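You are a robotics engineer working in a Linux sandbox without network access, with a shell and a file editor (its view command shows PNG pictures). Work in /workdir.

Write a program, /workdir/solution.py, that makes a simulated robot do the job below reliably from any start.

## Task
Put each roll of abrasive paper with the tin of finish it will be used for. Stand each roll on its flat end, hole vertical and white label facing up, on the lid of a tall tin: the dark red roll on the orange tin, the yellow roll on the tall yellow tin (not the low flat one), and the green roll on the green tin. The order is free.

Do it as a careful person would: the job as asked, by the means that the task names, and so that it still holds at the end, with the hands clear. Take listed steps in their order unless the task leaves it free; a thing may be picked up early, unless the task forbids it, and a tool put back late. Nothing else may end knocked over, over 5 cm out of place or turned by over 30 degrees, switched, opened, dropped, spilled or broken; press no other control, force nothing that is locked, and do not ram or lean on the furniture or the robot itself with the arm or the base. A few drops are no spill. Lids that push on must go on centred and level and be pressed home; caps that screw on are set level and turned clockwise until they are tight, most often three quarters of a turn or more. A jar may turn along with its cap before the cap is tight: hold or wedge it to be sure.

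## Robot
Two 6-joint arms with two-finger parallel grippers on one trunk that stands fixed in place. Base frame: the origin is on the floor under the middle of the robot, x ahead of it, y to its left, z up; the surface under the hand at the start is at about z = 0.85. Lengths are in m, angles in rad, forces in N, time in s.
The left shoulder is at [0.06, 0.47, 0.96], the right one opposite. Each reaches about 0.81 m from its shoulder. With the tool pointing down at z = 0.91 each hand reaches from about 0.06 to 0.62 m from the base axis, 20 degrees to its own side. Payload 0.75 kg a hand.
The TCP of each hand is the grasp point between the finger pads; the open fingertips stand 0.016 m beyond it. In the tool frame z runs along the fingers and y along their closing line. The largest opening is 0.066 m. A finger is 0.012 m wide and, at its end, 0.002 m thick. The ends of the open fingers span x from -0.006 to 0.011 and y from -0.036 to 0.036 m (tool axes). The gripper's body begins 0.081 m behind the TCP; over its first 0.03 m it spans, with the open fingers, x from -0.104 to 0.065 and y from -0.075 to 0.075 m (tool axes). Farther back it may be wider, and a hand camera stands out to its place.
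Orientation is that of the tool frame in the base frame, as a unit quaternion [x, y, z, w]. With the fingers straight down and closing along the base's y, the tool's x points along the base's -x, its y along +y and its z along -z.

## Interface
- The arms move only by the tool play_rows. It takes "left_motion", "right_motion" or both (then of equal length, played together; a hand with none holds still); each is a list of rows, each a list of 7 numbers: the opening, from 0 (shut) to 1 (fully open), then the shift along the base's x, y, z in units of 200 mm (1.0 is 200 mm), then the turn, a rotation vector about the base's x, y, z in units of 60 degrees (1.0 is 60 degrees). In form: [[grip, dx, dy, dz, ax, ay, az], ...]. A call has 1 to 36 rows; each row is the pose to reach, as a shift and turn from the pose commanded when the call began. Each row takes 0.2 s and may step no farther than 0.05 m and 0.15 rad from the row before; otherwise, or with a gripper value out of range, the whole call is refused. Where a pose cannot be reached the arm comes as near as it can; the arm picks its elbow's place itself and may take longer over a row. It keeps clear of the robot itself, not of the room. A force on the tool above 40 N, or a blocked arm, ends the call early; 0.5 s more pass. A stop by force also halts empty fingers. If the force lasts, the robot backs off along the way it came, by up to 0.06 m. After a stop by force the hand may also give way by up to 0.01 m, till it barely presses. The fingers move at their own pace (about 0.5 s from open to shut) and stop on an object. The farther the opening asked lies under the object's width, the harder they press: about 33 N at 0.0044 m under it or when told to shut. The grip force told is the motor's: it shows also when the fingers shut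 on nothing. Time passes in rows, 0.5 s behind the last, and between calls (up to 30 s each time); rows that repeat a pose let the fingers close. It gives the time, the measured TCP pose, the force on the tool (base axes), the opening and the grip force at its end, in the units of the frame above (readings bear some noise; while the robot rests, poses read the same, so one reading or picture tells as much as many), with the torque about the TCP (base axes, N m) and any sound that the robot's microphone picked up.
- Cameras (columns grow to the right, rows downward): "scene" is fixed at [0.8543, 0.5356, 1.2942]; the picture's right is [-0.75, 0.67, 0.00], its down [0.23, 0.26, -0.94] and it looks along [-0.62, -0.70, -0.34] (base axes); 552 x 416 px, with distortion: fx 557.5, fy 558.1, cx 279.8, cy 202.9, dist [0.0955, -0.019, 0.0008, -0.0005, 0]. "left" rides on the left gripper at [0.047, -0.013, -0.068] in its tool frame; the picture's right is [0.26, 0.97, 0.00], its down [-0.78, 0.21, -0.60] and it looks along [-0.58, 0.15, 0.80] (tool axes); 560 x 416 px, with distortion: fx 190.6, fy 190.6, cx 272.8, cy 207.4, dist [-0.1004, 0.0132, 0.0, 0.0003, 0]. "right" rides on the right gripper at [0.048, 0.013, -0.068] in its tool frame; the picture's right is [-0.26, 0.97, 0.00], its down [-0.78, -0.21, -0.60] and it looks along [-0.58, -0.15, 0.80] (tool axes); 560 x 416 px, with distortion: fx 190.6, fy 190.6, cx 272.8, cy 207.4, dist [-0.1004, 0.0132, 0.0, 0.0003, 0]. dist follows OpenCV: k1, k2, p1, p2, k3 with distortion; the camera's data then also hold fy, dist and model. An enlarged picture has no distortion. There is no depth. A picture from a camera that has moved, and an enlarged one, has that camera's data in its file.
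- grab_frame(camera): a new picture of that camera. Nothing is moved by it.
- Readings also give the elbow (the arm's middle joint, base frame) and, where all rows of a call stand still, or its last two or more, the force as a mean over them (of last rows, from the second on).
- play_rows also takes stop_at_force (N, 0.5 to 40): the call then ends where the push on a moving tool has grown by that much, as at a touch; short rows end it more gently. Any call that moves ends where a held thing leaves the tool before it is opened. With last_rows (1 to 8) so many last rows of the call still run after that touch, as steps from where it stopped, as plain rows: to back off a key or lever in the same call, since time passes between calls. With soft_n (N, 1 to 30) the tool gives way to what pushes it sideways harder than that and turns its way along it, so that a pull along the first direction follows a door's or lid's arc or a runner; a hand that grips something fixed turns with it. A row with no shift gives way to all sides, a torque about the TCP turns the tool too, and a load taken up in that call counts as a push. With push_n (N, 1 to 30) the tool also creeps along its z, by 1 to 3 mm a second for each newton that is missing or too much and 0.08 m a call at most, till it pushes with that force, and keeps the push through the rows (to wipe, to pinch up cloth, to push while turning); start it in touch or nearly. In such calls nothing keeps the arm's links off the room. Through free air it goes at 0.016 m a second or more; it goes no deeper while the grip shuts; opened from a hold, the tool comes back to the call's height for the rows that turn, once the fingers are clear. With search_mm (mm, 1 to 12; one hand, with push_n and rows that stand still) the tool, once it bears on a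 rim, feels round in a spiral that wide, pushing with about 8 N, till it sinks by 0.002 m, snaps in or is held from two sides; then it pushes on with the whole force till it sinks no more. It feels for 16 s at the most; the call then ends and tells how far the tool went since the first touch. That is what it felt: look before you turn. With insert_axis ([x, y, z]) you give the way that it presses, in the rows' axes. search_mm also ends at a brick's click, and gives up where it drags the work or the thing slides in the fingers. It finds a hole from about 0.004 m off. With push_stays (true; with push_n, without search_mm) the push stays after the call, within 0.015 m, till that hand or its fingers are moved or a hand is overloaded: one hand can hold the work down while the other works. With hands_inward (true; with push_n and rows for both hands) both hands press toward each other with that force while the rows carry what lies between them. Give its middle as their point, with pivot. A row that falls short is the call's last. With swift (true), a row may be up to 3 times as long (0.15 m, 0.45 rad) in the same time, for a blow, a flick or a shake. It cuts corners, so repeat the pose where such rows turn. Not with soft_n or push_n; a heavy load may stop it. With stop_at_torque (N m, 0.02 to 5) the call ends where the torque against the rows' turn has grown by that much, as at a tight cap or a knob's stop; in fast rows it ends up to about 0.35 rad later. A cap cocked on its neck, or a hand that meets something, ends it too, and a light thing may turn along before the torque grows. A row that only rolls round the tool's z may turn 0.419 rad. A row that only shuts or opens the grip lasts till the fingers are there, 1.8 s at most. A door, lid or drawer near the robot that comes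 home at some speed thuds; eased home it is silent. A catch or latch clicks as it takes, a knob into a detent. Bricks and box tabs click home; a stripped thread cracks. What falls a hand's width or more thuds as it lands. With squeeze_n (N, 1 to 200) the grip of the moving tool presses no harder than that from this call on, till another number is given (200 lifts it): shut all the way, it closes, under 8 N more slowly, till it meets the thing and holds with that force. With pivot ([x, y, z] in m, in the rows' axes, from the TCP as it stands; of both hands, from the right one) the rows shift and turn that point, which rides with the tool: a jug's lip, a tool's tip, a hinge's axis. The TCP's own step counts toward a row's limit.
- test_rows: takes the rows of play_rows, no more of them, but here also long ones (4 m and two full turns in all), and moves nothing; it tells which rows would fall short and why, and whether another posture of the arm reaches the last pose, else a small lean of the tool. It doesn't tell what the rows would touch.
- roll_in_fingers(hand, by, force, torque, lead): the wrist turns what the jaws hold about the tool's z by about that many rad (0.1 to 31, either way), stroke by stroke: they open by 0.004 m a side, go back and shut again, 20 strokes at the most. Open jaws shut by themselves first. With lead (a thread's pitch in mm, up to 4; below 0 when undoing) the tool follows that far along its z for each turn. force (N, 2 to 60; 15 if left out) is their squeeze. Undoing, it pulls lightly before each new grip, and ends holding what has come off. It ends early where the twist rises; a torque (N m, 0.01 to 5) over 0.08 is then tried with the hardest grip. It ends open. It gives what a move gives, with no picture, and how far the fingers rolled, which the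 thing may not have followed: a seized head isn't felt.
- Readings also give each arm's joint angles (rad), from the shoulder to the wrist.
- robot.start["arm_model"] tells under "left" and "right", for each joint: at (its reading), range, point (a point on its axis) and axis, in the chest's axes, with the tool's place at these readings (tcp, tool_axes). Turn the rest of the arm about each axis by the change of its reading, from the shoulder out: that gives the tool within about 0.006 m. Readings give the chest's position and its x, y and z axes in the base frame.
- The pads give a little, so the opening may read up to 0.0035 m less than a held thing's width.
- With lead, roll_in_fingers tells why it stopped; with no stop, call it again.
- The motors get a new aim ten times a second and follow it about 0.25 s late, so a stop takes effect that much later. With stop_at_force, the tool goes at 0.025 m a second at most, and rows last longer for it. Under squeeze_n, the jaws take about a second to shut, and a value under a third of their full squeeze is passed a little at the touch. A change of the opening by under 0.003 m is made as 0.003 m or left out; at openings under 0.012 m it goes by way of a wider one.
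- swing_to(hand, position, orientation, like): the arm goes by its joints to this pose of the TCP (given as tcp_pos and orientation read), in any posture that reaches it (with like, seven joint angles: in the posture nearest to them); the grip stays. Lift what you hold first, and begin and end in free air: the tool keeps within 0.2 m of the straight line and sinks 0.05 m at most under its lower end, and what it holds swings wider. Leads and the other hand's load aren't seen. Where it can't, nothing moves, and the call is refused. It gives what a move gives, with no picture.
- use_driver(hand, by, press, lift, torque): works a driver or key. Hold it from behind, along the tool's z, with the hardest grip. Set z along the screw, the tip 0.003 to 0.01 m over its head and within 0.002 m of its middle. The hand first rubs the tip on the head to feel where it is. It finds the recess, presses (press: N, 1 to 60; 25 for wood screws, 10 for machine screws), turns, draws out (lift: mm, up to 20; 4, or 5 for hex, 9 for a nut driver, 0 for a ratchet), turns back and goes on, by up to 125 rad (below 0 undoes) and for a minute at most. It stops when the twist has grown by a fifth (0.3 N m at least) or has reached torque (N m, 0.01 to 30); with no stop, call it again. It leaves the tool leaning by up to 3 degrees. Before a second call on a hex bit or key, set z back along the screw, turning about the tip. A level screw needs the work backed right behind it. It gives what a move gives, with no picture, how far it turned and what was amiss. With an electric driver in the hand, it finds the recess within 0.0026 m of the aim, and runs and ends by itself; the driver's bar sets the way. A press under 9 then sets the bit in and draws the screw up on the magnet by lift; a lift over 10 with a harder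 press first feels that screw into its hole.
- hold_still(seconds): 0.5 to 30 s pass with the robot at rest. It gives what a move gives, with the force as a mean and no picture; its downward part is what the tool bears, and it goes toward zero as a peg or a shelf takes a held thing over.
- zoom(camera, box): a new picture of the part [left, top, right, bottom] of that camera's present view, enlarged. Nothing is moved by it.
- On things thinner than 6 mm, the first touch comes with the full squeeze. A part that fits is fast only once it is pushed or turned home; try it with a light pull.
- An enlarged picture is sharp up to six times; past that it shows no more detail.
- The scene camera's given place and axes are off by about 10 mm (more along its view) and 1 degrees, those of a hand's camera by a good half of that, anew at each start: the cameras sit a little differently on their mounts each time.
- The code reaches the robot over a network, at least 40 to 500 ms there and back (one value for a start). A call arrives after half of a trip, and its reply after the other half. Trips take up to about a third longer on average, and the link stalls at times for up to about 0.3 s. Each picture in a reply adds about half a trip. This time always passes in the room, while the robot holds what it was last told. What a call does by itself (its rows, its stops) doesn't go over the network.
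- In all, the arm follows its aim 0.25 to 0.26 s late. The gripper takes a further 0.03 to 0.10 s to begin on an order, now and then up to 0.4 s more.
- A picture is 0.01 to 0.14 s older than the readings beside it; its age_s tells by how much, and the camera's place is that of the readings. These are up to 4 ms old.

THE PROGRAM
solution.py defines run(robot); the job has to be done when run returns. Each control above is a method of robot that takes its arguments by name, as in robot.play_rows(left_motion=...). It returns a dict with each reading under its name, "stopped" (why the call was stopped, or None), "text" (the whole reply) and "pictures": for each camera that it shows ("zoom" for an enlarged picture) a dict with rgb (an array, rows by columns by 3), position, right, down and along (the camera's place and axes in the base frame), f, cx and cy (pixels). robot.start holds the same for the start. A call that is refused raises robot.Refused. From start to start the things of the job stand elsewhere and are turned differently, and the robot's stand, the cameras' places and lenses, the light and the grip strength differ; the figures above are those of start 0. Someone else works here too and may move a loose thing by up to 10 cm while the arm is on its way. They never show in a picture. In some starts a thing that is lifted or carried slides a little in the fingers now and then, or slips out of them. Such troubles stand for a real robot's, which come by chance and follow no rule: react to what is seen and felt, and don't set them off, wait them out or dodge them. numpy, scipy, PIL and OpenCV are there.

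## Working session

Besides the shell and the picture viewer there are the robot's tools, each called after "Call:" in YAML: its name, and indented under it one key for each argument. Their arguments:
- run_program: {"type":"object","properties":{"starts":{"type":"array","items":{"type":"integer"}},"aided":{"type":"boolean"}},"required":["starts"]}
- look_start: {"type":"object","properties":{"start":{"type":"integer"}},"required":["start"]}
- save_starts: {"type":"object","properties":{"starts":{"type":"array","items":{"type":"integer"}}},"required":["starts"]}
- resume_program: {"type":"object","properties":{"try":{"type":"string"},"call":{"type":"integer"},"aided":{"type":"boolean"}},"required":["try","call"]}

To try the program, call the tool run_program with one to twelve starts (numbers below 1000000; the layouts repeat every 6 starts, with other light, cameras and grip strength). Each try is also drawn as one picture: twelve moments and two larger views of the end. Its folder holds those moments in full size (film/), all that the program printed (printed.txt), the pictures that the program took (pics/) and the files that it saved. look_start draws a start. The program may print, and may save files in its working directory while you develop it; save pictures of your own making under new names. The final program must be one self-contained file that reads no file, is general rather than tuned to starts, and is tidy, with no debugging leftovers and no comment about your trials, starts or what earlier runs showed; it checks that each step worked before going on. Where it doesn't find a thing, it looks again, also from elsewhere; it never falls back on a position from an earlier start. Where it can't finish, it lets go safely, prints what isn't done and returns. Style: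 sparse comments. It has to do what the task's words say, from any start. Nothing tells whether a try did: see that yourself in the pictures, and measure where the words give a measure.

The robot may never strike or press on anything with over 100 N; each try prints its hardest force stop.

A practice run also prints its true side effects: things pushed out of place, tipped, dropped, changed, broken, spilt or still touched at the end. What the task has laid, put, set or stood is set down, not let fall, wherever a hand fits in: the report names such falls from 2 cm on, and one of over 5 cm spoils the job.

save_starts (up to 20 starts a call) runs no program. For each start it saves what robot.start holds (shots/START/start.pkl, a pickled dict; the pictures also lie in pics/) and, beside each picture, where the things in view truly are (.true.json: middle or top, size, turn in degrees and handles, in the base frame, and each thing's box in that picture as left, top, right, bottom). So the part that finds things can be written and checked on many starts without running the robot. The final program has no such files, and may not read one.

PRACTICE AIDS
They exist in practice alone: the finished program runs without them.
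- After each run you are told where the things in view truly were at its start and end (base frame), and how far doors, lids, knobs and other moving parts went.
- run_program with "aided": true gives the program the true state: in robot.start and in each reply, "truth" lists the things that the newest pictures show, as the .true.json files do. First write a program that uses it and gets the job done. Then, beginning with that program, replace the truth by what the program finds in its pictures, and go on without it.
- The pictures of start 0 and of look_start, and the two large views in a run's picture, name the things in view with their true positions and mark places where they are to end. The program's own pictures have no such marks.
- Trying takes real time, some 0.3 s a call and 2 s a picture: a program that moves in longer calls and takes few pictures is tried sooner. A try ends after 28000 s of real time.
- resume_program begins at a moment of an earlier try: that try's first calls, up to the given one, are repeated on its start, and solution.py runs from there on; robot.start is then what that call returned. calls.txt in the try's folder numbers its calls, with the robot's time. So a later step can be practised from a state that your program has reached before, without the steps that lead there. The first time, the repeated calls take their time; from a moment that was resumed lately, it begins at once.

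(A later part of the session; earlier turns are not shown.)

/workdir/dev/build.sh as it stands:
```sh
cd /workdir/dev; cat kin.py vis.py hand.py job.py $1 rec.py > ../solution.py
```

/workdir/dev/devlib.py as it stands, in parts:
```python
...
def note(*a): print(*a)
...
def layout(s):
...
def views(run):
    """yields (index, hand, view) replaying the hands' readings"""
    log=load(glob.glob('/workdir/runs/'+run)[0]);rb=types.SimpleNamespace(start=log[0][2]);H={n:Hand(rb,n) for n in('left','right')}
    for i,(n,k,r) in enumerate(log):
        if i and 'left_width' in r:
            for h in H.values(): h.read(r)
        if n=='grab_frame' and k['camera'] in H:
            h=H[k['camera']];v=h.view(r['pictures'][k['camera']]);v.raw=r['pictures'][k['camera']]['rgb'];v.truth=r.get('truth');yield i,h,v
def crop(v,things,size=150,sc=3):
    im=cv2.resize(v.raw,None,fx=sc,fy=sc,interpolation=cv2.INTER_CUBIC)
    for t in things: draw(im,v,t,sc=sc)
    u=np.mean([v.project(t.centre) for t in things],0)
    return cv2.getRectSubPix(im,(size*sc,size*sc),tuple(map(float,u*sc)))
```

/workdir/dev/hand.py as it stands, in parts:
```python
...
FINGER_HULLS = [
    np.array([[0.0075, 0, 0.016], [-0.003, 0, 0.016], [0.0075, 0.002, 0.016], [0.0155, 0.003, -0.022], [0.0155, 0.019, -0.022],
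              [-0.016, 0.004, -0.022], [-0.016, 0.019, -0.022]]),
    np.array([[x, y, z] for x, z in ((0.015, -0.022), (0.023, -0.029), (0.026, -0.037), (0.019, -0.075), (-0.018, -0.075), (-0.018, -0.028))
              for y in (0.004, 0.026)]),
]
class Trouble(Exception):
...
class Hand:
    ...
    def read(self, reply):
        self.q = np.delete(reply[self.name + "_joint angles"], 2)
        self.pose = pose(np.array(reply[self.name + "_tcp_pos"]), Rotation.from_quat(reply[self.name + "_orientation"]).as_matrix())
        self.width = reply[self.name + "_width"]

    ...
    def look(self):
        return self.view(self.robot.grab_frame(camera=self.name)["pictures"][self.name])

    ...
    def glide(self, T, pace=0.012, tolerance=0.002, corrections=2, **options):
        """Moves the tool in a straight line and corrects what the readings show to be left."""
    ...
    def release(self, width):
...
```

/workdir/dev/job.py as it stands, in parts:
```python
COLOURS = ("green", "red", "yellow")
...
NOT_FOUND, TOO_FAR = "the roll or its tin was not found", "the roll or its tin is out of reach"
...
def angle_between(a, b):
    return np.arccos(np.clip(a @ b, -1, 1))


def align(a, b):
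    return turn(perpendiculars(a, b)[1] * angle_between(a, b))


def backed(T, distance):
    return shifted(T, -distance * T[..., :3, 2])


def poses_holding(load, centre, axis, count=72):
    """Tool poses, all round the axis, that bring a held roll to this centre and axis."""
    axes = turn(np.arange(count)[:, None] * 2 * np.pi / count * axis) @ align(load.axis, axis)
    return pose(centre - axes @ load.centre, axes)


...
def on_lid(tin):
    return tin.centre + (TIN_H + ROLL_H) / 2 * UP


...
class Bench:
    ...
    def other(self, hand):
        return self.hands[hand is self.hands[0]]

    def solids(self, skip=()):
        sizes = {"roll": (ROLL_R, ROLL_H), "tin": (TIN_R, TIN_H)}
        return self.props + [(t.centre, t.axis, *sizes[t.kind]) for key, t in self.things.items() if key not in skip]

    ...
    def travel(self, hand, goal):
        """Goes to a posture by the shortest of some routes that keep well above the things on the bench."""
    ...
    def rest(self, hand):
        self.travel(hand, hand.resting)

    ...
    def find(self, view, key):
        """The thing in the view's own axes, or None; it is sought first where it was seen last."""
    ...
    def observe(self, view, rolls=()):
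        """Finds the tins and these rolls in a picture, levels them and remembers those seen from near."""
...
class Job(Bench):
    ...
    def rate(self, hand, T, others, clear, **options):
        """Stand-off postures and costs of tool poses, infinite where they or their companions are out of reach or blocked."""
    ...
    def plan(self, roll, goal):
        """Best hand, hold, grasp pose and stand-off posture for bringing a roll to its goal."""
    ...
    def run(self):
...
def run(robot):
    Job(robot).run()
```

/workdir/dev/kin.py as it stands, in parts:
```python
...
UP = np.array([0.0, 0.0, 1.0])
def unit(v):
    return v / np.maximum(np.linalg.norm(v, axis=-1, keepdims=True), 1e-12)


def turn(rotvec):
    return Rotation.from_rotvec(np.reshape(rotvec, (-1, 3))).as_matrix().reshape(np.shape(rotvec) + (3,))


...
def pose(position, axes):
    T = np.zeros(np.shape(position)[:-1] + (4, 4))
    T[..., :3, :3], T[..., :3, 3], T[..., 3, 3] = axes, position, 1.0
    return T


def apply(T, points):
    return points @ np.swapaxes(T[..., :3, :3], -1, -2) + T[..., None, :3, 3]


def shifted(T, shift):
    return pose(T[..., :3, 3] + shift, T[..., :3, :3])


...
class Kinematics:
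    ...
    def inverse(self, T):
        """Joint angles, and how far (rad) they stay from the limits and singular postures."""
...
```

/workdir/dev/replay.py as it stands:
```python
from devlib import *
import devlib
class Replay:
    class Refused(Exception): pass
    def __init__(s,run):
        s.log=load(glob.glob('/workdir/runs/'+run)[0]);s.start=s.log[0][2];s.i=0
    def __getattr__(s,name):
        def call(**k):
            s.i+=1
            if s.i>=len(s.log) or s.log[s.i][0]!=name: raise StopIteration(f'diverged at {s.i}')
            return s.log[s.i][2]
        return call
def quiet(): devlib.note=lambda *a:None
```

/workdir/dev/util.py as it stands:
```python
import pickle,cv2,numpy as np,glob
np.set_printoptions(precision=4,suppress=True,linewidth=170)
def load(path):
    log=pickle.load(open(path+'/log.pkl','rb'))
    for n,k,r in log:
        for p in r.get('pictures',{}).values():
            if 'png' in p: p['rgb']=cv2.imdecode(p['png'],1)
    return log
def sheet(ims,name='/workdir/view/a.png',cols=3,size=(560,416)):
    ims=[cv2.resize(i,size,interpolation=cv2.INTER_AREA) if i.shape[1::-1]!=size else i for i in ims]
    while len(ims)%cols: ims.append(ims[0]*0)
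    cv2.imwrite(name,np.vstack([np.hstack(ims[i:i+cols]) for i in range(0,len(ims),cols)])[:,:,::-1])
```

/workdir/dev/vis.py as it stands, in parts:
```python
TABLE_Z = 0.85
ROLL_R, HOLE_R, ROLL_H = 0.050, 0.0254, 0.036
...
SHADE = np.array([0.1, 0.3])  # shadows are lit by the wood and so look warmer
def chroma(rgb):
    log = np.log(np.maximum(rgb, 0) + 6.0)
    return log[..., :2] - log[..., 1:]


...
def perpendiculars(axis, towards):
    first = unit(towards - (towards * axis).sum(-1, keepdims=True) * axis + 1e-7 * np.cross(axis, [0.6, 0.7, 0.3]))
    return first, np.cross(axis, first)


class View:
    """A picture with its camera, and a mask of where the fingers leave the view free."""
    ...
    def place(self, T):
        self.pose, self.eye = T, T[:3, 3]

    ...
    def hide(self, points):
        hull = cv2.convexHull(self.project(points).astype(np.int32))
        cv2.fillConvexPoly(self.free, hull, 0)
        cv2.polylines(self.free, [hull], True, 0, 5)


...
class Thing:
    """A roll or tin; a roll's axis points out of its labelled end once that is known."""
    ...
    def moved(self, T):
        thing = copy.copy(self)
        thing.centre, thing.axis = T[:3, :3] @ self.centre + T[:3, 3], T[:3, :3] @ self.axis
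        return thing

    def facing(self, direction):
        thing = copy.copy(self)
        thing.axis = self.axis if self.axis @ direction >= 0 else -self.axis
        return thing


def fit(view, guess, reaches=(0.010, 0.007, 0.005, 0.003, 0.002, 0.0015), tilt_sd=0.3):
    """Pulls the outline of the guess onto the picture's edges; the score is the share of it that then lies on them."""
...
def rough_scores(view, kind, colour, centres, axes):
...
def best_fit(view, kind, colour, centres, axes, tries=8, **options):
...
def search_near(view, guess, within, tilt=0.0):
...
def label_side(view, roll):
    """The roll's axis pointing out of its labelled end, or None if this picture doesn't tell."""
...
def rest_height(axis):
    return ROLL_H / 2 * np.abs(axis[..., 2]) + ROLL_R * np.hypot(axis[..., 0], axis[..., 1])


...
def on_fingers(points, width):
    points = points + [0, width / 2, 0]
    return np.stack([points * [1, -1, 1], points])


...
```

```bash
cd /workdir && cat > dev/ed.py <<'EOF'
class Ed:
    def __init__(s,name): s.p=f'/workdir/dev/{name}.py';s.s=open(s.p).read()
    def __call__(s,a,b):
        assert s.s.count(a)==1,(s.s.count(a),a)
        s.s=s.s.replace(a,b);open(s.p,'w').write(s.s)
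EOF
python3 - <<'EOF'
import sys;sys.path.insert(0,'/workdir/dev')
from ed import Ed
v=Ed('vis')
v('''    def project(self, points):''','''    def cooled(self, warmth):
        """The picture as it would be under a light that is so much less warm."""
        view = copy.copy(self)
        view.rgb = self.rgb * np.exp([-warmth[0], 0, warmth[1]]).astype(np.float32)
        view.chroma = chroma(cv2.GaussianBlur(view.rgb, (0, 0), 0.9))
        return view

    def project(self, points):''')
v('''def face_on(view, roll):''','''def track(view, roll, within, tilt):
    """A roll whose place is about known, even if all that shows of it is in shade."""
    best = search_near(view, roll, within, tilt)
    if best.score < 0.6:
        best = max(best, search_near(view.cooled(SHADE), roll, within, tilt), key=lambda t: t.score)
    return best.facing(roll.axis)


def face_on(view, roll):''')
j=Ed('job')
j("search_near(view, roll, within, 0.2).facing(roll.axis)","track(view, roll, within, 0.2)")
j("roll = search_near(view, expected, 0.008, 0.2)","roll = track(view, expected, 0.008, 0.2)")
j("search_near(view, expected, 0.02, 0.5)","track(view, expected, 0.02, 0.5)")
j("hand.load = roll.facing(expected.axis).moved","hand.load = roll.moved")
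j("search_near(view, held, 0.045, 0.15).facing(held.axis).moved","track(view, held, 0.045, 0.15).moved")
j('''            if all(np.linalg.norm(prop - solid[0]) > 0.045 for solid in self.props):
                self.props.append((prop, UP, 0.04, 0.07))
''','''            self.forget_props(prop, 0.06)
            self.props.append(prop)
''')
j('''    def remember(self, thing):
''','''    def forget_props(self, around, within):
        self.props = [prop for prop in self.props if np.linalg.norm(prop - around) > within]

    def remember(self, thing):
        self.forget_props(thing.centre, 0.055)
''')
j('''        return self.props + [(t.centre, t.axis, *sizes[t.kind]) for key, t in self.things.items() if key not in skip]
''','''        return ([(prop, UP, 0.04, 0.07) for prop in self.props]
                + [(t.centre, t.axis, *sizes[t.kind]) for key, t in self.things.items() if key not in skip])
''')
j('''                del self.things[roll_key], self.things[tin_key]
''','''                del self.things[roll_key], self.things[tin_key]
                self.forget_props(roll.centre, 0.1)
''')
j('''        return q[1], cost

    def grasps''','''        for posture in hand.shunned:
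            cost += np.maximum(1 - np.abs(q[1] - posture).max(-1) / 0.6, 0)
        return q[1], cost

    def grasps''')
j('''        for hand in self.hands:
            if hand.load or hand.engaged:
''','''        for hand in self.hands:
            hand.shunned.append(hand.q)
            if hand.load or hand.engaged:
''')
h=Ed('hand')
h("self.grip, self.load, self.engaged = 1.0, None, False","self.grip, self.load, self.engaged, self.shunned = 1.0, None, False, []")
EOF
cat > /tmp/e.py <<'EOF'
import sys;sys.path.insert(0,'/workdir/dev')
from replay import *
for i,h,v in views('012_start1'):
    if i in (47,191,198,262):
        t=Thing('roll','green',np.array([.42,.08,1.1]),UP[[0,2,1]])
        r=track(v,t,.04,.2);print(i,r.score,r.centre,r.axis,label_side(v,r))
EOF
python3 /tmp/e.py
cat > /tmp/sw.py <<'EOF'
import sys;sys.path.insert(0,'/workdir/dev')
from replay import *
quiet()
def go(a):
    s,mode=a;J=Job(Replay(f'011_start{18+s}'));L=layout(s);rng=np.random.default_rng(s);rows=[]
    for k,t in L.items():
        if k[0]=='roll': J.remember(t)
    props=list(J.props)
    for x in np.arange(.7,.29,-.08):
        row=''
        for y in np.arange(.48,-.49,-.08):
            J.things={k:t for k,t in L.items() if k[0]=='tin'};J.props=list(props)
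            col=COLOURS[rng.integers(3)];an=rng.uniform(0,6.28)
            ax={'up':UP,'down':-UP,'rim':np.array([np.cos(an),np.sin(an),0])}[mode]
            r=Thing('roll',col,np.array([x,y,TABLE_Z+rest_height(ax)]),ax)
            if min(np.hypot(*(so[0]-r.centre)[:2])-so[2] for so in J.solids())<(.04 if mode=='rim' else .045): row+=' #';continue
            J.things[r.key]=r;p=J.plan(r,on_lid(L['tin',col]))
            row+=' .' if p is None else ' '+(p[0].name[0].upper() if abs(p[1].axis[1])>.5 else p[0].name[0])
        rows.append(f'{x:.2f}'+row)
    return rows
from multiprocessing import Pool
for s in (0,3):
    R=Pool(2).map(go,[(s,m) for m in ('up','down','rim')]);print('layout',s,'up / down / rim')
    for r in zip(*R): print('   '.join(r))
EOF
time OMP_NUM_THREADS=1 python3 /tmp/sw.py
```

```text
47 0.6133674351185974 [0.4236 0.0808 1.0906] [ 0.0086  0.997  -0.0773] [ 0.0086  0.997  -0.0773]
191 0.8200221269674739 [0.4217 0.0851 1.0904] [-0.0322  0.9953 -0.0919] [-0.0322  0.9953 -0.0919]
198 0.822636453476955 [0.4232 0.0852 1.0861] [-0.0201  0.9924 -0.121 ] [-0.0201  0.9924 -0.121 ]
262 0.834861538586893 [0.4214 0.0852 1.0953] [-0.0343  0.9952 -0.0915] [-0.0343  0.9952 -0.0915]
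layout 0 up / down / rim
0.70 l l l . . . . . . . r r r   0.70 l l l . . . . . . . r r r   0.70 L l L l . . . . . r R r r
0.62 l l l l # . # . . r r r r   0.62 l l l l # . # . . r r r r   0.62 l L L l # . # . . . R R R
0.54 l l l # # # # # # # r r r   0.54 l l l # # # # # # # r r r   0.54 l l l # # # # # # # R r r
0.46 l l l l # # # r # # r r r   0.46 l l l l # # # r # # r r r   0.46 L l L l # # # L # # r r R
0.38 l l l l # # l l # # r r r   0.38 l l l l # # r r # # r r r   0.38 L l l L # # r R # R R R R
0.30 l l l l l r r l # r r r r   0.30 l l l l r l l r # r r r r   0.30 l L l R l l r R # r R R R
layout 3 up / down / rim
0.70 l l l . . # # . . . r r r   0.70 l l l . . # # . . . r r r   0.70 L L L . . # # . . . R r r
0.62 l l # # . # # # # # r r r   0.62 l l # # . # # # # # r r r   0.62 l l # # . # # # # # r r r
0.54 l l # # # l # # # r r r r   0.54 l l # # # l # # # r r r r   0.54 L L # # . r # # # R R r r
0.46 l l l # # l l # # r r r r   0.46 l l l # # l r # # r r r r   0.46 L L L # # r R # # r R R r
0.38 l l l l l l l # # r r r r   0.38 l l l l l r r # # r r r r   0.38 l l l L r r R # # R r R r
0.30 l l l l l r r l r r r r r   0.30 l l l l r l l r l r r r r   0.30 L L l l R l r l r l r R R
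real	1m22.438s
user	1m57.260s
sys	0m0.680s
```

```bash
cd /workdir && cat > dev/exp4.py <<'EOF'


# Development test: leaves two rolls on their rims, and falsifies remembered places.
_deliver, _plan = Job.deliver, Job.plan


def _setup(self):
    if not hasattr(self, "rng"):
        self.rng, self.dropped, self.fooled = np.random.default_rng(int(self.robot.start["pictures"]["scene"]["rgb"].sum())), set(), set()


def _fool(self, key):
    if key not in self.fooled and self.rng.random() < 0.5:
        t = self.rng.uniform(0, 6.28)
        shift = self.rng.uniform(0.03, 0.1) * np.array([np.cos(t), np.sin(t), 0])
        self.things[key] = self.things[key].moved(pose(shift, np.eye(3)))
        note("NOTE fooled", key, shift.round(3))
    self.fooled.add(key)


def _rim_deliver(self, hand):
    _setup(self)
    colour = hand.load.colour
    if colour in self.dropped or len(self.dropped) >= 2 or (colour == "green" and self.rng.random() < 0.3):
        _fool(self, ("tin", colour))
        return _deliver(self, hand)
    self.dropped.add(colour)
    for h in (0.002, 0.01, 0.02, 0.03):
        for _ in range(150):
            t = self.rng.uniform(0, 6.28)
            spot = np.array([self.rng.uniform(0.36, 0.46), self.rng.uniform(-0.35, 0.35), TABLE_Z + ROLL_R + h])
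            T = poses_holding(hand.load, spot, np.array([np.cos(t), np.sin(t), 0]))
            q, cost = self.rate(hand, T, [backed(T, 0.06), shifted(T, 0.06 * UP)], 0.02)
            if cost.min() < 1.5:
                T = T[cost.argmin()]
                self.rest(self.other(hand))
                self.travel(hand, hand.kin.inverse(shifted(T, 0.06 * UP))[0])
                hand.glide(T)
                hand.release(0.05)
                note("NOTE rim", colour, spot.round(3), round(t, 2))
                raise Trouble("test rim")
    return _deliver(self, hand)


Job.deliver = _rim_deliver
EOF
sh dev/build.sh exp4.py && cat > dev/ev.sh <<'EOF'
for d in /workdir/runs/$1; do echo == ${d##*/}; grep -E "plan|TROUBLE|NOTE|hand over|deliver|Error" $d/out.txt | sed -E 's/  */ /g; s/ load \[[^]]*\]//; s/\] \[[^]]*\] \[([^]]*)\] ([0-9.]+)$/] \1/; s/\(<<run.*>,\)//' | cut -c1-110 | awk '{k=$0; sub(/^\[[0-9]+\] /,"",k); if (c[k]++<2) print}'; done
EOF
```

```text
(no output)
```

Call:
run_program:
  starts: [1,2,4,5]
  aided: true

```text
start 1: the program ran to its end; ended at 306 s after 162 calls; force stops 0; side effects: none; picture: runs/013_start1/film.png
truly, at the start (base frame, m): abrasive roll middle [0.4, -0.145, 0.901], turned -90.0 degrees; varnish tin middle [0.557, -0.126, 0.909], turned -86.0 degrees; abrasive roll middle [0.394, 0.234, 0.899], turned -89.0 degrees; shellac tin middle [0.553, 0.286, 0.909], turned -172.0 degrees; abrasive roll middle [0.4, 0.005, 0.901], turned -90.0 degrees; hard wax oil tin middle [0.579, 0.075, 0.909], turned 32.0 degrees; battery pack middle [0.4, -0.07, 0.885], turned -90.0 degrees; tape measure middle [0.45, 0.23, 0.883], turned -90.0 degrees; oak rail middle [0.57, -0.3, 0.865], turned -97.0 degrees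; walnut board middle [0.38, -0.47, 0.861], turned -90.0 degrees
truly, at the end (base frame, m): abrasive roll middle [0.556, -0.126, 0.986], turned -17.0 degrees; varnish tin middle [0.557, -0.126, 0.909], turned -86.0 degrees; abrasive roll middle [0.553, 0.283, 0.986], turned 23.0 degrees; shellac tin middle [0.553, 0.286, 0.909], turned -172.0 degrees; abrasive roll middle [0.578, 0.075, 0.986], turned -166.0 degrees; hard wax oil tin middle [0.579, 0.075, 0.909], turned 32.0 degrees; walnut board middle [0.38, -0.47, 0.861], turned -90.0 degrees; tape measure middle [0.45, 0.23, 0.883], turned -90.0 degrees; ash board middle [0.43, 0.55, 0.86], turned 0.0 degrees; oak rail middle [0.57, -0.3, 0.865], turned -97.0 degrees; battery pack middle [0.4, -0.07, 0.885], turned -90.0 degrees; dowelled rail middle [0.62, 0.53, 0.87], turned -90.0 degrees
truly, parts that move: right dowel slides from 0 (shut) to 14 (open) mm: 0 at the start, 0 to 0 on the way, 0 at the end; left dowel slides from 0 (shut) to 14 (open) mm: 0 at the start, 0 to 0 on the way, 0 at the end; middle bench drawer slides from 0 (shut) to 360 (open) mm: 0 at the start, 0 to 0 on the way, 0 at the end
cpu 25

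start 2: the program ran to its end; ended at 294 s after 157 calls; force stops 0; side effects: none; picture: runs/013_start2/film.png
truly, at the start (base frame, m): abrasive roll middle [0.35, -0.245, 0.901], turned -90.0 degrees; varnish tin middle [0.583, -0.201, 0.909], turned 4.0 degrees; abrasive roll middle [0.344, 0.134, 0.899], turned -89.0 degrees; shellac tin middle [0.533, 0.162, 0.909], turned -70.0 degrees; abrasive roll middle [0.35, -0.095, 0.901], turned -90.0 degrees; hard wax oil tin middle [0.502, -0.012, 0.909], turned -171.0 degrees; battery pack middle [0.35, -0.17, 0.885], turned -90.0 degrees; tape measure middle [0.4, 0.13, 0.883], turned -90.0 degrees; oak rail middle [0.52, -0.4, 0.865], turned -97.0 degrees; middle bench drawer middle [0.429, -0.075, 0.695], slid to 0.0 (shut 0.0, open 0.36); ash board middle [0.38, 0.45, 0.86], turned 0.0 degrees; glue brush middle [0.62, -0.38, 0.857], turned -90.0 degrees; right dowel middle [0.57, 0.36, 0.898], slid to 0.0 (shut 0.0, open 0.014)
truly, at the end (base frame, m): abrasive roll middle [0.585, -0.202, 0.986], turned -5.0 degrees; varnish tin middle [0.583, -0.201, 0.909], turned 4.0 degrees; abrasive roll middle [0.533, 0.162, 0.986], turned 22.0 degrees; shellac tin middle [0.533, 0.162, 0.909], turned -70.0 degrees; abrasive roll middle [0.503, -0.014, 0.986], turned -178.0 degrees; hard wax oil tin middle [0.502, -0.012, 0.909], turned -171.0 degrees; ash board middle [0.38, 0.45, 0.86], turned 0.0 degrees; battery pack middle [0.348, -0.169, 0.885], turned -91.0 degrees; oak rail middle [0.52, -0.4, 0.865], turned -97.0 degrees; right dowel middle [0.57, 0.36, 0.898], slid to 0.0 (shut 0.0, open 0.014); walnut board middle [0.33, -0.57, 0.861], turned -90.0 degrees; tape measure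 middle [0.4, 0.13, 0.883], turned -90.0 degrees; ash offcut middle [0.265, 0.59, 0.862], turned -60.0 degrees; left dowel middle [0.57, 0.5, 0.898], slid to 0.0 (shut 0.0, open 0.014); dowelled rail middle [0.57, 0.43, 0.87], turned -90.0 degrees; walnut offcut middle [0.33, 0.62, 0.862], turned -90.0 degrees
truly, parts that move: middle bench drawer slides from 0 (shut) to 360 (open) mm: 0 at the start, 0 to 0 on the way, 0 at the end; right dowel slides from 0 (shut) to 14 (open) mm: 0 at the start, 0 to 0 on the way, 0 at the end; left dowel slides from 0 (shut) to 14 (open) mm: 0 at the start, 0 to 0 on the way, 0 at the end; left bench drawer slides from 0 (shut) to 360 (open) mm: 0 at the start, 0 to 0 on the way, 0 at the end
cpu 23

start 4: the program ran to its end; ended at 311 s after 172 calls; force stops 0; side effects: none; picture: runs/013_start4/film.png
truly, at the start (base frame, m): abrasive roll middle [0.35, -0.245, 0.901], turned -90.0 degrees; varnish tin middle [0.496, -0.206, 0.909], turned 120.0 degrees; abrasive roll middle [0.344, 0.134, 0.899], turned -89.0 degrees; shellac tin middle [0.523, 0.168, 0.909], turned -144.0 degrees; abrasive roll middle [0.35, -0.095, 0.901], turned -90.0 degrees; hard wax oil tin middle [0.49, -0.031, 0.909], turned -60.0 degrees; battery pack middle [0.35, -0.17, 0.885], turned -90.0 degrees; tape measure middle [0.4, 0.13, 0.883], turned -90.0 degrees; oak rail middle [0.52, -0.4, 0.865], turned -97.0 degrees; middle bench drawer middle [0.429, -0.075, 0.695], slid to 0.0 (shut 0.0, open 0.36); ash board middle [0.38, 0.45, 0.86], turned 0.0 degrees; glue brush middle [0.62, -0.38, 0.857], turned -90.0 degrees; right dowel middle [0.57, 0.36, 0.898], slid to 0.0 (shut 0.0, open 0.014)
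truly, at the end (base frame, m): abrasive roll middle [0.506, -0.198, 0.986], turned -3.0 degrees; varnish tin middle [0.507, -0.202, 0.909], turned 120.0 degrees; abrasive roll middle [0.523, 0.166, 0.986], turned 31.0 degrees; shellac tin middle [0.523, 0.168, 0.909], turned -144.0 degrees; abrasive roll middle [0.488, -0.029, 0.986], turned -91.0 degrees; hard wax oil tin middle [0.49, -0.031, 0.909], turned -60.0 degrees; ash board middle [0.38, 0.45, 0.86], turned 0.0 degrees; battery pack middle [0.35, -0.17, 0.885], turned -90.0 degrees; oak rail middle [0.52, -0.4, 0.865], turned -97.0 degrees; right dowel middle [0.57, 0.36, 0.898], slid to 0.0 (shut 0.0, open 0.014); walnut board middle [0.33, -0.57, 0.861], turned -90.0 degrees; tape measure middle [0.4, 0.13, 0.883], turned -90.0 degrees; left dowel middle [0.57, 0.5, 0.898], slid to 0.0 (shut 0.0, open 0.014); dowelled rail middle [0.57, 0.43, 0.87], turned -90.0 degrees; glue brush middle [0.62, -0.38, 0.857], turned -90.0 degrees; wood shaving middle [0.49, -0.6, 0.852], turned -128.0 degrees
truly, parts that move: middle bench drawer slides from 0 (shut) to 360 (open) mm: 0 at the start, 0 to 0 on the way, 0 at the end; right dowel slides from 0 (shut) to 14 (open) mm: 0 at the start, 0 to 0 on the way, 0 at the end; left dowel slides from 0 (shut) to 14 (open) mm: 0 at the start, 0 to 0 on the way, 0 at the end
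cpu 24

start 5: the program ran to its end; ended at 317 s after 180 calls; force stops 0; side effects: none; picture: runs/013_start5/film.png
truly, at the start (base frame, m): abrasive roll middle [0.4, -0.245, 0.901], turned -90.0 degrees; varnish tin middle [0.551, -0.212, 0.909], turned -99.0 degrees; abrasive roll middle [0.394, 0.134, 0.899], turned -89.0 degrees; shellac tin middle [0.563, 0.204, 0.909], turned 151.0 degrees; abrasive roll middle [0.4, -0.095, 0.901], turned -90.0 degrees; hard wax oil tin middle [0.538, -0.031, 0.909], turned -120.0 degrees; battery pack middle [0.4, -0.17, 0.885], turned -90.0 degrees; tape measure middle [0.45, 0.13, 0.883], turned -90.0 degrees; oak rail middle [0.57, -0.4, 0.865], turned -97.0 degrees; ash board middle [0.43, 0.45, 0.86], turned 0.0 degrees; middle bench drawer middle [0.479, -0.075, 0.695], slid to 0.0 (shut 0.0, open 0.36)
truly, at the end (base frame, m): abrasive roll middle [0.545, -0.209, 0.986], turned -12.0 degrees; varnish tin middle [0.551, -0.212, 0.909], turned -99.0 degrees; abrasive roll middle [0.559, 0.211, 0.986], turned -23.0 degrees; shellac tin middle [0.563, 0.204, 0.909], turned 151.0 degrees; abrasive roll middle [0.533, -0.037, 0.986], turned -171.0 degrees; hard wax oil tin middle [0.538, -0.031, 0.909], turned -120.0 degrees; ash board middle [0.43, 0.45, 0.86], turned 0.0 degrees; battery pack middle [0.4, -0.17, 0.885], turned -90.0 degrees; walnut board middle [0.38, -0.57, 0.861], turned -90.0 degrees; ash offcut middle [0.315, 0.59, 0.862], turned -60.0 degrees; tape measure middle [0.45, 0.13, 0.883], turned -90.0 degrees; oak rail middle [0.57, -0.4, 0.865], turned -97.0 degrees; right dowel middle [0.62, 0.36, 0.898], slid to 0.0 (shut 0.0, open 0.014); walnut offcut middle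 [0.38, 0.62, 0.862], turned -90.0 degrees; left dowel middle [0.62, 0.5, 0.898], slid to 0.0 (shut 0.0, open 0.014); dowelled rail middle [0.62, 0.43, 0.87], turned -90.0 degrees
truly, parts that move: middle bench drawer slides from 0 (shut) to 360 (open) mm: 0 at the start, 0 to 0 on the way, 0 at the end; right dowel slides from 0 (shut) to 14 (open) mm: 0 at the start, 0 to 0 on the way, 0 at the end; left dowel slides from 0 (shut) to 14 (open) mm: 0 at the start, 0 to 0 on the way, 0 at the end
cpu 27
```

```bash
cd /workdir && sh dev/ev.sh '013*'
```

```text
== 013_start1
[6] plan green left cost 1.02 [ 0.52 0. -0.85] 
[24] NOTE rim green [0.454 0.346 0.902] 2.62
[24] TROUBLE bring ('green',) test rim
[36] plan green left cost 3.12 [ 0.52 0. -0.85] 
[47] NOTE fooled ('tin', 'green') [-0.047 0.037 0. ]
[47] deliver 0.0 0.0
[66] plan red right cost 0.37 [ 0.42 0. -0.91] 
[80] NOTE rim red [ 0.372 -0.192 0.902] 3.82
[80] TROUBLE bring ('red',) test rim
[96] plan red right cost 2.83 [ 0.52 0. -0.85] 
[108] deliver 0.0 0.0
[125] plan yellow left cost 0.18 [ 0.3 0. -0.96] 
== 013_start2
[6] plan green left cost 1.26 [ 0.52 0. -0.85] 
[19] deliver 0.44 0.22
[37] plan red right cost 0.35 [ 0.42 0. -0.91] 
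[52] NOTE rim red [ 0.372 -0.235 0.902] 5.49
[52] TROUBLE bring ('red',) test rim
[59] plan red right cost 2.23 [ 0.52 0. -0.85] 
[72] NOTE fooled ('tin', 'red') [-0.024 -0.057 0. ]
[72] deliver 0.0 0.0
[76] TROUBLE bring ('red',) the tin isn't where it was seen
[77] deliver 0.0 0.0
[98] plan yellow left cost 0.18 [ 0.3 0. -0.96] 
[114] NOTE rim yellow [0.415 0.248 0.91 ] 3.09
[114] TROUBLE bring ('yellow',) test rim
[121] plan yellow left cost 2.36 [ 0.52 0. -0.85] 
== 013_start4
[8] plan green right cost 1.26 [ 0.52 0. -0.85] 
[29] NOTE rim green [0.367 0.021 0.902] 3.68
[29] TROUBLE bring ('green',) test rim
[40] plan green right cost 1.73 [ 0.52 0. -0.85] 
[52] deliver 0.0 0.0
[70] plan red right cost 0.18 [ 0.3 0. -0.96] 
[88] NOTE rim red [ 0.416 -0.257 0.91 ] 5.05
[88] TROUBLE bring ('red',) test rim
[95] plan red right cost 2.63 [ 0.52 0. -0.85] 
[110] NOTE fooled ('tin', 'red') [-0.062 0.077 0. ]
[110] deliver 0.0 0.0
[114] TROUBLE bring ('red',) the tin isn't where it was seen
[132] plan yellow left cost 0.16 [ 0.3 0. -0.96] 
== 013_start5
[6] plan green left cost 2.12 [ 0.52 0. -0.85] 
[20] deliver 1.1 0.38
[39] plan red right cost 0.2 [ 0.3 0. -0.96] 
[57] NOTE rim red [ 0.407 -0.247 0.91 ] 4.91
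[57] TROUBLE bring ('red',) test rim
[65] plan red right cost 2.02 [ 0.52 0. -0.85] 
[76] deliver 0.0 0.0
[118] plan yellow left cost 0.18 [ 0.3 0. -0.96] 
[135] NOTE rim yellow [0.385 0.065 0.91 ] 3.11
[135] TROUBLE bring ('yellow',) test rim
[142] plan yellow left cost 1.48 [ 0.52 0. -0.85] 
[153] deliver 0.0 0.0
```

```bash
cd /workdir && cat > dev/moved.py <<'EOF'
import sys;sys.path.insert(0,'/workdir/dev')
from util import *
log=load(glob.glob('/workdir/runs/'+sys.argv[1])[0]);last={}
for i,(n,k,r) in enumerate(log):
    t=r.get('truth')
    if not t: continue
    for th in (t['things'] if isinstance(t,dict) and 'things' in t else t):
        if th['name']=='abrasive roll': continue
        c=np.array(th.get('centre',th.get('top')))
        if th['name'] in last and np.linalg.norm(c-last[th['name']][1])>.002 and th['name']!='wood shaving': print(th['name'],'moved between',last[th['name']][0],i,(c-last[th['name']][1]).round(3))
        last[th['name']]=(i,c)
EOF
python3 dev/moved.py 013_start4; sed -n '/^\[95\] plan/,/^\[110\] deliver/p' runs/013_start4/out.txt | grep -v find| sed 's/  */ /g'| cut -c1-120;  sed -n '/^\[76\] deliver/,/^\[118\] plan/p' runs/013_start5/out.txt | grep -E "held|place|tin', 'red|result"| sed 's/  */ /g'| cut -c1-100
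```

```text
varnish tin moved between 83 84 [0.005 0.002 0.   ]
varnish tin moved between 110 111 [0.006 0.002 0.   ]
[95] plan red right cost 2.63 load [-0.008 -0.036 0.019] [ 0.52 0. -0.85] [-0.05 0.43 1.69 0.84 1.67 -2.02] [] 0.99
[99] pick look 0.85 [ 0.4183 -0.2522 0.9096] [ 0.277 -0.96 -0.034] label 1.0
[100] at [ 0.9 -0.4 -36.2]
[101] pick look 0.82 [ 0.4179 -0.2541 0.9088] [ 0.276 -0.96 -0.052] label 1.0
[103] at [ 1.1 -0.9 -11.7]
[104] pick look 0.84 [ 0.418 -0.2552 0.9073] [ 0.282 -0.958 -0.059] label 1.0
[107] at [-0.4 -0.3 -0.7]
[108] width 0.0258
[110] in hand 0.81 width 0.0258 moved [ 2. -0.8 0.7] 0.6
[110] NOTE fooled ('tin', 'red') [-0.062 0.077 0. ]
[110] deliver 0.0 0.0
[80] find ('tin', 'red') 0.71 [ 0.554 -0.216 0.915] [-0. 0.03 1. ]
[80] held 0.49 [7.9 4.6 3.2] [-0.07 0.051 0.996] [-0.003 0.009 1. ]
[80] place height 48.1 miss 17.8 tilt 0.0 [ 0.66 0.42 1.06 -0.28 1.3 -2.54]
[85] find ('tin', 'red') 0.71 [ 0.554 -0.216 0.914] [-0.01 0.03 1. ]
[85] held 0.49 [8. 5.4 5.8] [ 0.008 -0.009 1. ] [ 0.074 -0.05 0.996]
[85] place height 10.3 miss 4.2 tilt 0.7 [ 0.61 0.49 1.06 -0.18 1.25 -2.56]
[88] find ('tin', 'red') 0.7 [ 0.555 -0.216 0.914] [-0. 0.03 1. ]
[88] held 0.41 [7.3 6.9 5. ] [-0.043 0.043 0.998] [ 0.055 -0.04 0.998]
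[91] find ('tin', 'red') 0.76 [ 0.547 -0.219 0.916] [-0.01 0.04 1. ]
[91] held 0.49 [ 18.5 -25. -23.1] [ 0.179 -0.07 0.981] [ 0.055 -0.04 0.998]
[91] place height -28.6 miss 14.5 tilt 11.1 [ 0.61 0.49 1.09 -0.18 1.2 -2.56]
[96] find ('tin', 'red') 0.76 [ 0.547 -0.219 0.916] [-0.01 0.04 1. ]
[96] held 0.65 [ 2.4 -3.4 -1.6] [ 0.057 -0.042 0.998] [ 0.049 -0.05 0.998]
[96] place height 32.6 miss 12.0 tilt 0.0 [ 0.64 0.48 0.99 -0.18 1.33 -2.55]
[100] find ('tin', 'red') 0.77 [ 0.548 -0.219 0.915] [-0. 0.03 1. ]
[100] held 0.53 [ 4.4 -43.9 6.5] [ 0.178 -0.21 0.961] [-0.009 -0.01 1. ]
[100] place height 6.4 miss 39.3 tilt 16.0 [ 0.64 0.44 1.14 -0.25 1.18 -2.54]
[105] find ('tin', 'red') 0.75 [ 0.547 -0.219 0.915] [-0. 0.03 1. ]
[105] held 0.46 [-0.4 -1.3 -2.2] [ 0.064 -0.043 0.997] [-0.006 -0.011 1. ]
[105] place height 4.2 miss 39.6 tilt 4.4 [ 0.7 0.55 0.97 -0.26 1.26 -2.49]
[109] find ('tin', 'red') 0.78 [ 0.547 -0.219 0.916] [-0. 0.03 1. ]
[109] held 0.58 [ 1.6 -2.6 -1.3] [ 0.018 -0.036 0.999] [-0.004 -0.012 1. ]
[109] place height 15.8 miss 2.2 tilt 2.3 [ 0.64 0.44 1.12 -0.24 1.21 -2.54]
[112] find ('tin', 'red') 0.78 [ 0.547 -0.219 0.915] [-0. 0.03 1. ]
[112] held 0.53 [ 27.5 -35.2 -28.9] [ 0.216 -0.015 0.976] [ 0.012 -0.009 1. ]
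[112] place height -22.6 miss 7.2 tilt 12.5 [ 0.64 0.45 1.17 -0.25 1.16 -2.53]
[118] find ('tin', 'red') 0.75 [ 0.547 -0.207 0.908] [ 0.01 -0.04 1. ]
[118] result red [-5.7 2.7 0. ] 2 [ 0.02 -0. 1. ] True
```

```bash
cd /workdir && cat > /tmp/e.py <<'EOF'
import sys;sys.path.insert(0,'/workdir/dev')
from replay import *
ims=[]
for i,h,v in views('013_start5'):
    if i in (80,88,91,96,100,112):
        t=Thing('roll','red',np.array([.55,-.215,1.0]),UP);r=search_near(v,t,.045,.15)
        ims.append(crop(v,[r],size=130,sc=3))
sheet(ims,cols=3,size=(390,390))
EOF
python3 /tmp/e.py
```

```text
(no output)
```

View /workdir/view/a.png

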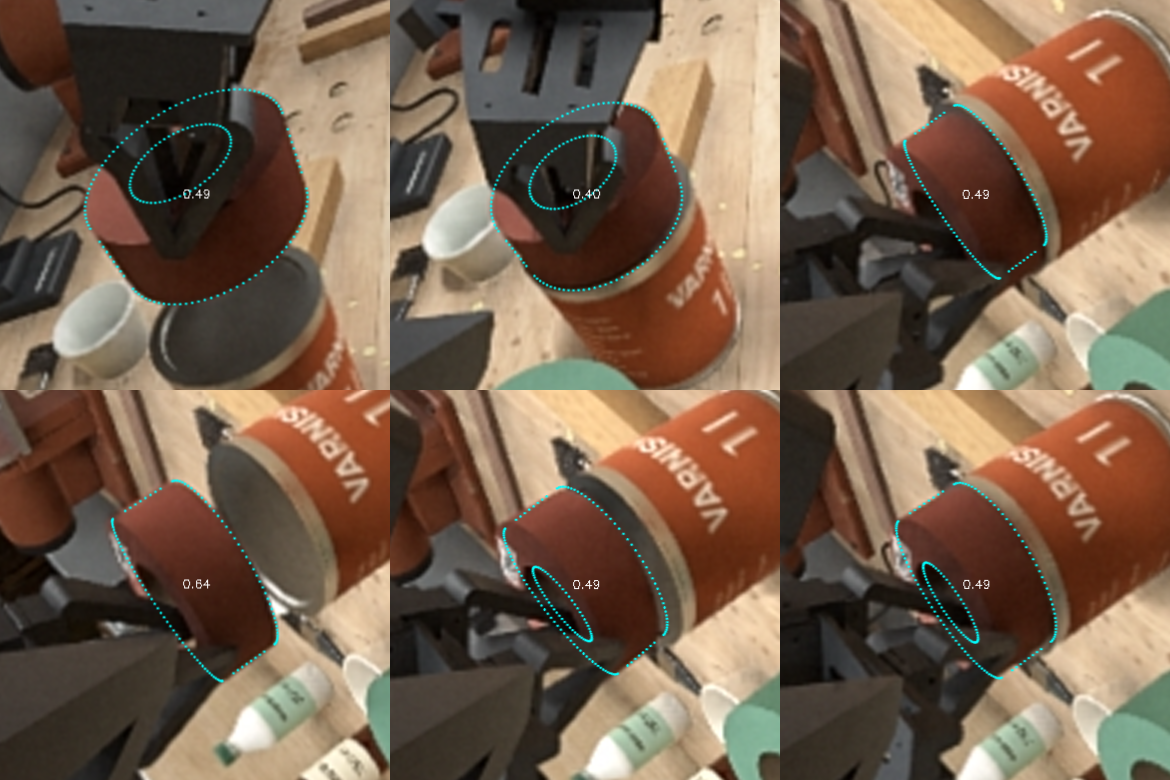

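```bash
cd /workdir && cat > dev/sightings.py <<'EOF'
"""python3 sightings.py RUN JOBFILE [EXTRA]: stores the observer's pictures with the holder's state."""
import sys;sys.path.insert(0,'/workdir/dev')
from util import *
from replay import Replay
import os
def note(*a): pass
run_,job=sys.argv[1:3];extra=sys.argv[3:]
for f in ['kin','vis','hand',job]+extra: exec(open(f'/workdir/dev/{f}.py').read())
out=[];_s=Job.sight
def sight(self,hand,view,tin_key,spot,*a):
    r=_s(self,hand,view,tin_key,spot,*a);rep=self.robot.log[self.robot.i][2];tin=self.find(view,tin_key) if tin_key else None
    tr=rep.get('truth');true=None
    if tr and tin_key:
        th=tr['things'] if isinstance(tr,dict) else tr
        T=[np.array(t['centre']) for t in th if t['name']=={'red':'varnish tin','yellow':'shellac tin','green':'hard wax oil tin'}[tin_key[1]]]
        R=[np.array(t['centre']) for t in th if t['name']=='abrasive roll']
        if T and R: true=min((T[0]-c for c in R),key=lambda d:np.linalg.norm(d+[0,0,.09]))
    out.append(dict(run=run_,i=self.robot.i,pic=rep['pictures'][self.other(hand).name],pose=view.pose,free=view.free>0,level=view.level,colour=hand.load.colour,
        load=(hand.load.centre,hand.load.axis),tool=hand.pose,width=hand.width,tin=None if tin is None else (tin.centre,tin.score),true=true))
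    return r
Job.sight=sight
try: Job(Replay(run_)).run()
except StopIteration as e: print(e)
for o in out: o['pic']={k:v for k,v in o['pic'].items() if k!='png'}
os.makedirs('/tmp/sg',exist_ok=True);pickle.dump(out,open(f'/tmp/sg/{run_}.pkl','wb'));print(run_,len(out))
EOF
export OMP_NUM_THREADS=1; (for s in 18 19 20 21 22 23; do python3 dev/sightings.py 011_start$s job_v1; done) & (for s in 1 2 4 5; do python3 dev/sightings.py 013_start$s job exp4; done); wait
```

```text
011_start18 9
013_start1 10
011_start19 9
013_start2 11
011_start20 19
011_start21 10
013_start4 11
011_start22 11
013_start5 16
011_start23 13
```

```bash
cd /workdir && cat > /tmp/s.py <<'EOF'
import sys;sys.path.insert(0,'/workdir/dev')
from devlib import *
def near(view,guess,within,tilt,tilt_sd,tries=4):
    span=np.linspace(-within,within,2*int(np.ceil(within/.006))+1);ray=guess.centre-view.eye;a,b=perpendiculars(unit(ray),UP)
    rays=(ray+span[:,None,None]*a+span[:,None]*b).reshape(-1,3)
    centres=view.eye+np.concatenate([rays*(1+k*within/np.linalg.norm(ray)) for k in(-.6,0,.6)])
    a,b=perpendiculars(guess.axis,np.array([.6,.8,0]));axes=np.array([guess.axis]+[turn(tilt*d)@guess.axis for d in(a,-a,b,-b) if tilt])
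    best=best_fit(view,guess.kind,guess.colour,np.repeat(centres,len(axes),0),np.tile(axes,(len(centres),1)),tries=tries,tilt_sd=tilt_sd)
    return max(best,fit(view,guess,tilt_sd=tilt_sd),key=lambda t:t.score).facing(guess.axis)
def masked(v,o,held,g):
    v=copy.copy(v);v.free=v.free.copy();T=shifted(o['tool'],g.centre-held.centre)
    for hull in FINGER_HULLS:
        for f in on_fingers(hull,o['width']): v.hide(apply(T,f))
    return v
def go(f):
    out=[];prev=None
    for o in pickle.load(open(f,'rb')):
        v=View(o['pic']);v.place(o['pose']);v.free=o['free'].astype(np.float32);held=Thing('roll',o['colour'],*o['load']).moved(o['tool'])
        if prev and np.linalg.norm(prev[0]-v.eye)>.005: prev=None
        A=near(v,held,.045,.15,.3)
        B=near(v,held,.045,0,.03)
        g=B
        if prev: g=Thing(*held.key,held.centre+prev[2],prev[3]@held.axis)
        m=masked(v,o,held,g)
        C=near(m,g,.012,0,.03)
        D=near(m,held,.045,0,.03)
        if not prev or C.score>prev[1]: prev=(v.eye,C.score,C.centre-held.centre,align(held.axis,C.axis))
        ray=unit(held.centre-v.eye);s=f"{o['run'][2:].replace('_start',':')} {o['i']:3d} {o['colour'][0]}"
        vals=[]
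        for r in(A,B,C,D):
            s+=f" | {r.score:.2f} {1000*(r.centre-held.centre)@ray:4.0f} {np.degrees(angle_between(r.axis,held.axis)):2.0f}";vals.append((r.centre-held.centre)@ray)
        if o['true'] is not None and o['tin']: s+=f" true {1000*(o['tin'][0]-o['true']-held.centre)@ray:4.0f}"
        out.append((s,np.ptp(vals),min(A.score,C.score-.15)))
    return out
from multiprocessing import Pool
R=sum(Pool(2).map(go,sorted(glob.glob('/tmp/sg/*.pkl'))),[])
print(len(R))
for s,p,sc in R:
    if p>.003 or sc<.6: print(s)
EOF
OMP_NUM_THREADS=1 python3 /tmp/s.py
```

```text
119
1:20  64 r | 0.73   -2  2 | 0.72   -3  1 | 0.83   -8  1 | 0.83   -8  1
1:20  71 r | 0.66  -10  2 | 0.62    5  1 | 0.77  -10  2 | 0.79  -10  1
1:20 105 r | 0.59    2  2 | 0.58    2  1 | 0.69    1  2 | 0.68    1  1
1:21  91 y | 0.78    6 11 | 0.76    6 10 | 0.91    6 11 | 0.73    0  6
1:22  78 y | 0.74    0  5 | 0.70    2  3 | 0.91   -7  4 | 0.85  -10  2
1:22  83 y | 0.71  -10  5 | 0.70   -8  4 | 0.85   -9  4 | 0.81   -6  2
1:23  80 y | 0.49   25 11 | 0.69    0  3 | 0.92    0  3 | 0.91    1  2
1:23  91 y | 0.48  -21  5 | 0.54    2  1 | 0.71    1  2 | 0.70  -16  2
1:23  96 y | 0.58    2  2 | 0.59    2  2 | 0.81    1  2 | 0.82    3  1
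1:23 103 y | 0.58    2  2 | 0.58    2  2 | 0.76    1  2 | 0.78  -12  2
3:2  76 r | 0.47    4  1 | 0.47    4  1 | 0.81    4  1 | 0.81    4  0 true   -1
3:2  82 r | 0.48    2  1 | 0.48    2  1 | 0.84    2  1 | 0.84    2  1 true    2
3:2  86 r | 0.50    4  1 | 0.49    4  1 | 0.74    4  1 | 0.74    4  0 true    2
3:2  89 r | 0.38    5 15 | 0.36    4  1 | 0.49   -3  1 | 0.56    4  1 true    3
3:2  92 r | 0.49    3 13 | 0.40  -21  2 | 0.58  -21  3 | 0.57  -16  1 true    0
3:2 137 y | 0.86    1  5 | 0.85    3  4 | 0.85    4  5 | 0.84    5  5 true   -2
3:4 147 y | 0.67   20  9 | 0.74   -8  3 | 0.89   -8  4 | 0.87   -8  3 true   -7
3:5  80 r | 0.49   -2  5 | 0.47   -2  3 | 0.82   -2  4 | 0.82   -2  3 true   -0
3:5  85 r | 0.49   -4  5 | 0.48   -5  3 | 0.78   -3  5 | 0.77   -4  3 true   -1
3:5  88 r | 0.41   -5  8 | 0.40   -8  2 | 0.65  -11  5 | 0.64   -5  1 true   -1
3:5  91 r | 0.49   36  7 | 0.34  -26  1 | 0.67   -7  1 | 0.66   -7  0 true   -2
3:5 100 r | 0.53   27 15 | 0.37   -5  1 | 0.77    0  2 | 0.81    1  1 true   -1
3:5 105 r | 0.38    2 12 | 0.38   -4  1 | 0.73   -1  2 | 0.73   -1  1 true   -2
3:5 109 r | 0.58    2  1 | 0.43   -4  2 | 0.77    3  1 | 0.76    3  1 true   -2
3:5 112 r | 0.53   50 11 | 0.45   -6  1 | 0.77   -2  2 | 0.77   -4  2 true   -2
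```

```bash
cd /workdir && python3 - <<'EOF'
import sys;sys.path.insert(0,'/workdir/dev')
from ed import Ed
v=Ed('vis')
v("def search_near(view, guess, within, tilt=0.0):\n",'''def search_near(view, guess, within, tilt):
    """Best match near a guess whose place is known to within so many metres and its axis to within this tilt."""
''')
v("for d in (a, -a, b, -b) if tilt])","for d in (a, -a, b, -b) if tilt > 0.1])")
v('''    best = best_fit(view, guess.kind, guess.colour, np.repeat(centres, len(axes), 0), np.tile(axes, (len(centres), 1)),
                    tries=4, tilt_sd=0.3 if guess.kind == "roll" else 0.08)
    return max(best, fit(view, guess), key=lambda t: t.score)
''','''    best = best_fit(view, guess.key, np.repeat(centres, len(axes), 0), np.tile(axes, (len(centres), 1)), tilt, tries=4)
    return max(best, fit(view, guess, tilt), key=lambda t: t.score)
''')
v("def fit(view, guess, reaches=(0.010, 0.007, 0.005, 0.003, 0.002, 0.0015), tilt_sd=0.3):","def fit(view, guess, tilt_sd):")
v("    for reach in reaches + reaches[-1:]:","    for reach in (0.010, 0.007, 0.005, 0.003, 0.002, 0.0015, 0.0015):")
v('''def best_fit(view, kind, colour, centres, axes, tries=8, **options):
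    best = Thing(kind, colour, np.zeros(3), UP)
    if len(centres):
        scores = rough_scores(view, kind, colour, centres, axes)''','''def best_fit(view, key, centres, axes, tilt_sd, tries):
    best = Thing(*key, np.zeros(3), UP)
    if len(centres):
        scores = rough_scores(view, *key, centres, axes)''')
v("fit(view, Thing(kind, colour, centres[i], axes[i]), **options)","fit(view, Thing(*key, centres[i], axes[i]), tilt_sd)")
v('''best_fit(view, kind, colour, np.concatenate(centres), np.concatenate(axes), tilt_sd=0.3 if kind == "roll" else 0.03)''',
  '''best_fit(view, (kind, colour), np.concatenate(centres), np.concatenate(axes), 0.3 if kind == "roll" else 0.03, tries=8)''')
h=Ed('hand')
h('''        for hull in FINGER_HULLS:
            for finger in on_fingers(hull, self.width):
                view.hide(apply(tool, finger))
        view.tool = tool
        return view
''','''        self.mask(view, tool)
        view.tool = tool
        return view

    def mask(self, view, tool):
        for hull in FINGER_HULLS:
            for finger in on_fingers(hull, self.width):
                view.hide(apply(tool, finger))
''')
j=Ed('job')
j("search_near(view, known, 0.04)",'search_near(view, known, 0.04, 0.2 if key[0] == "roll" else 0.08)')
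s=j.s;a=s.index("    def sight(");b=s.index("    def best_placing")
j(s[a:b],'''    def sight(self, hand, view, tin_key, spot, earlier):
        """Goal and true up in the holding hand's axes, and the roll's height over it, from the other hand's picture."""
        held = hand.load.moved(hand.pose)
        seen = self.observe(view)
        guess = held.moved(max(earlier, key=lambda e: e.weight).offset) if earlier else track(view, held, 0.045, 0.03)
        hand.mask(view, shifted(hand.pose, guess.centre - held.centre))
        fitted = track(view, guess, 0.012, 0.03)
        roll = fitted.moved(view.level)
        note("  held", round(roll.score, 2), (1000 * (roll.centre - held.centre)).round(1), roll.axis.round(3), held.axis.round(3))
        if roll.score < 0.55 or angle_between(roll.axis, held.axis) > 0.3 or (tin_key and tin_key not in seen):
            return None
        R = align(roll.axis, held.axis)
        goal = held.centre + R @ ((on_lid(seen[tin_key]) if tin_key else spot) - roll.centre)
        offset = align(held.axis, fitted.axis)
        earlier.append(Sighting(goal, pose(fitted.centre - offset @ held.centre, offset),
                                (roll.score * (seen[tin_key].score if tin_key else 1)) ** 12))
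        # Distance is the least certain part of a fit, so the best pictures so far decide it.
        ray = R @ unit(roll.centre - view.eye)
        alike = [e for e in earlier if np.linalg.norm(np.cross(e.goal - goal, ray)) < 0.018]
        goal = goal + np.average([(e.goal - goal) @ ray for e in alike], weights=[e.weight for e in alike]) * ray
        return goal, R @ UP, (held.centre - goal) @ R @ UP + ROLL_H / 2 - rest_height(roll.axis)

''')
j('''GIVE_WAY = (NOT_FOUND, TOO_FAR)
''','''GIVE_WAY = (NOT_FOUND, TOO_FAR)

Sighting = namedtuple("Sighting", "goal offset weight")
''')
j("eye, eyes, goals, view, lowered_from = self.other(hand), [], [], None, np.inf","eye, eyes, view, lowered_from = self.other(hand), [], None, np.inf")
j('''                eyes.append(view.eye)
            else:
                view = eye.look()
            sighted = self.sight(hand, view, tin_key, spot, goals)''','''                eyes.append(view.eye)
                sightings = []
            else:
                view = eye.look()
            sighted = self.sight(hand, view, tin_key, spot, sightings)''')
j("(height < 0.001 or lowered_from - 0.003 < height < 0.01)","(-0.012 < height < 0.001 or lowered_from - 0.003 < height < 0.01)")
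k=Ed('kin');k("import copy\n","import copy\nfrom collections import namedtuple\n")
EOF
sh dev/build.sh exp3.py
```

```text
(no output)
```

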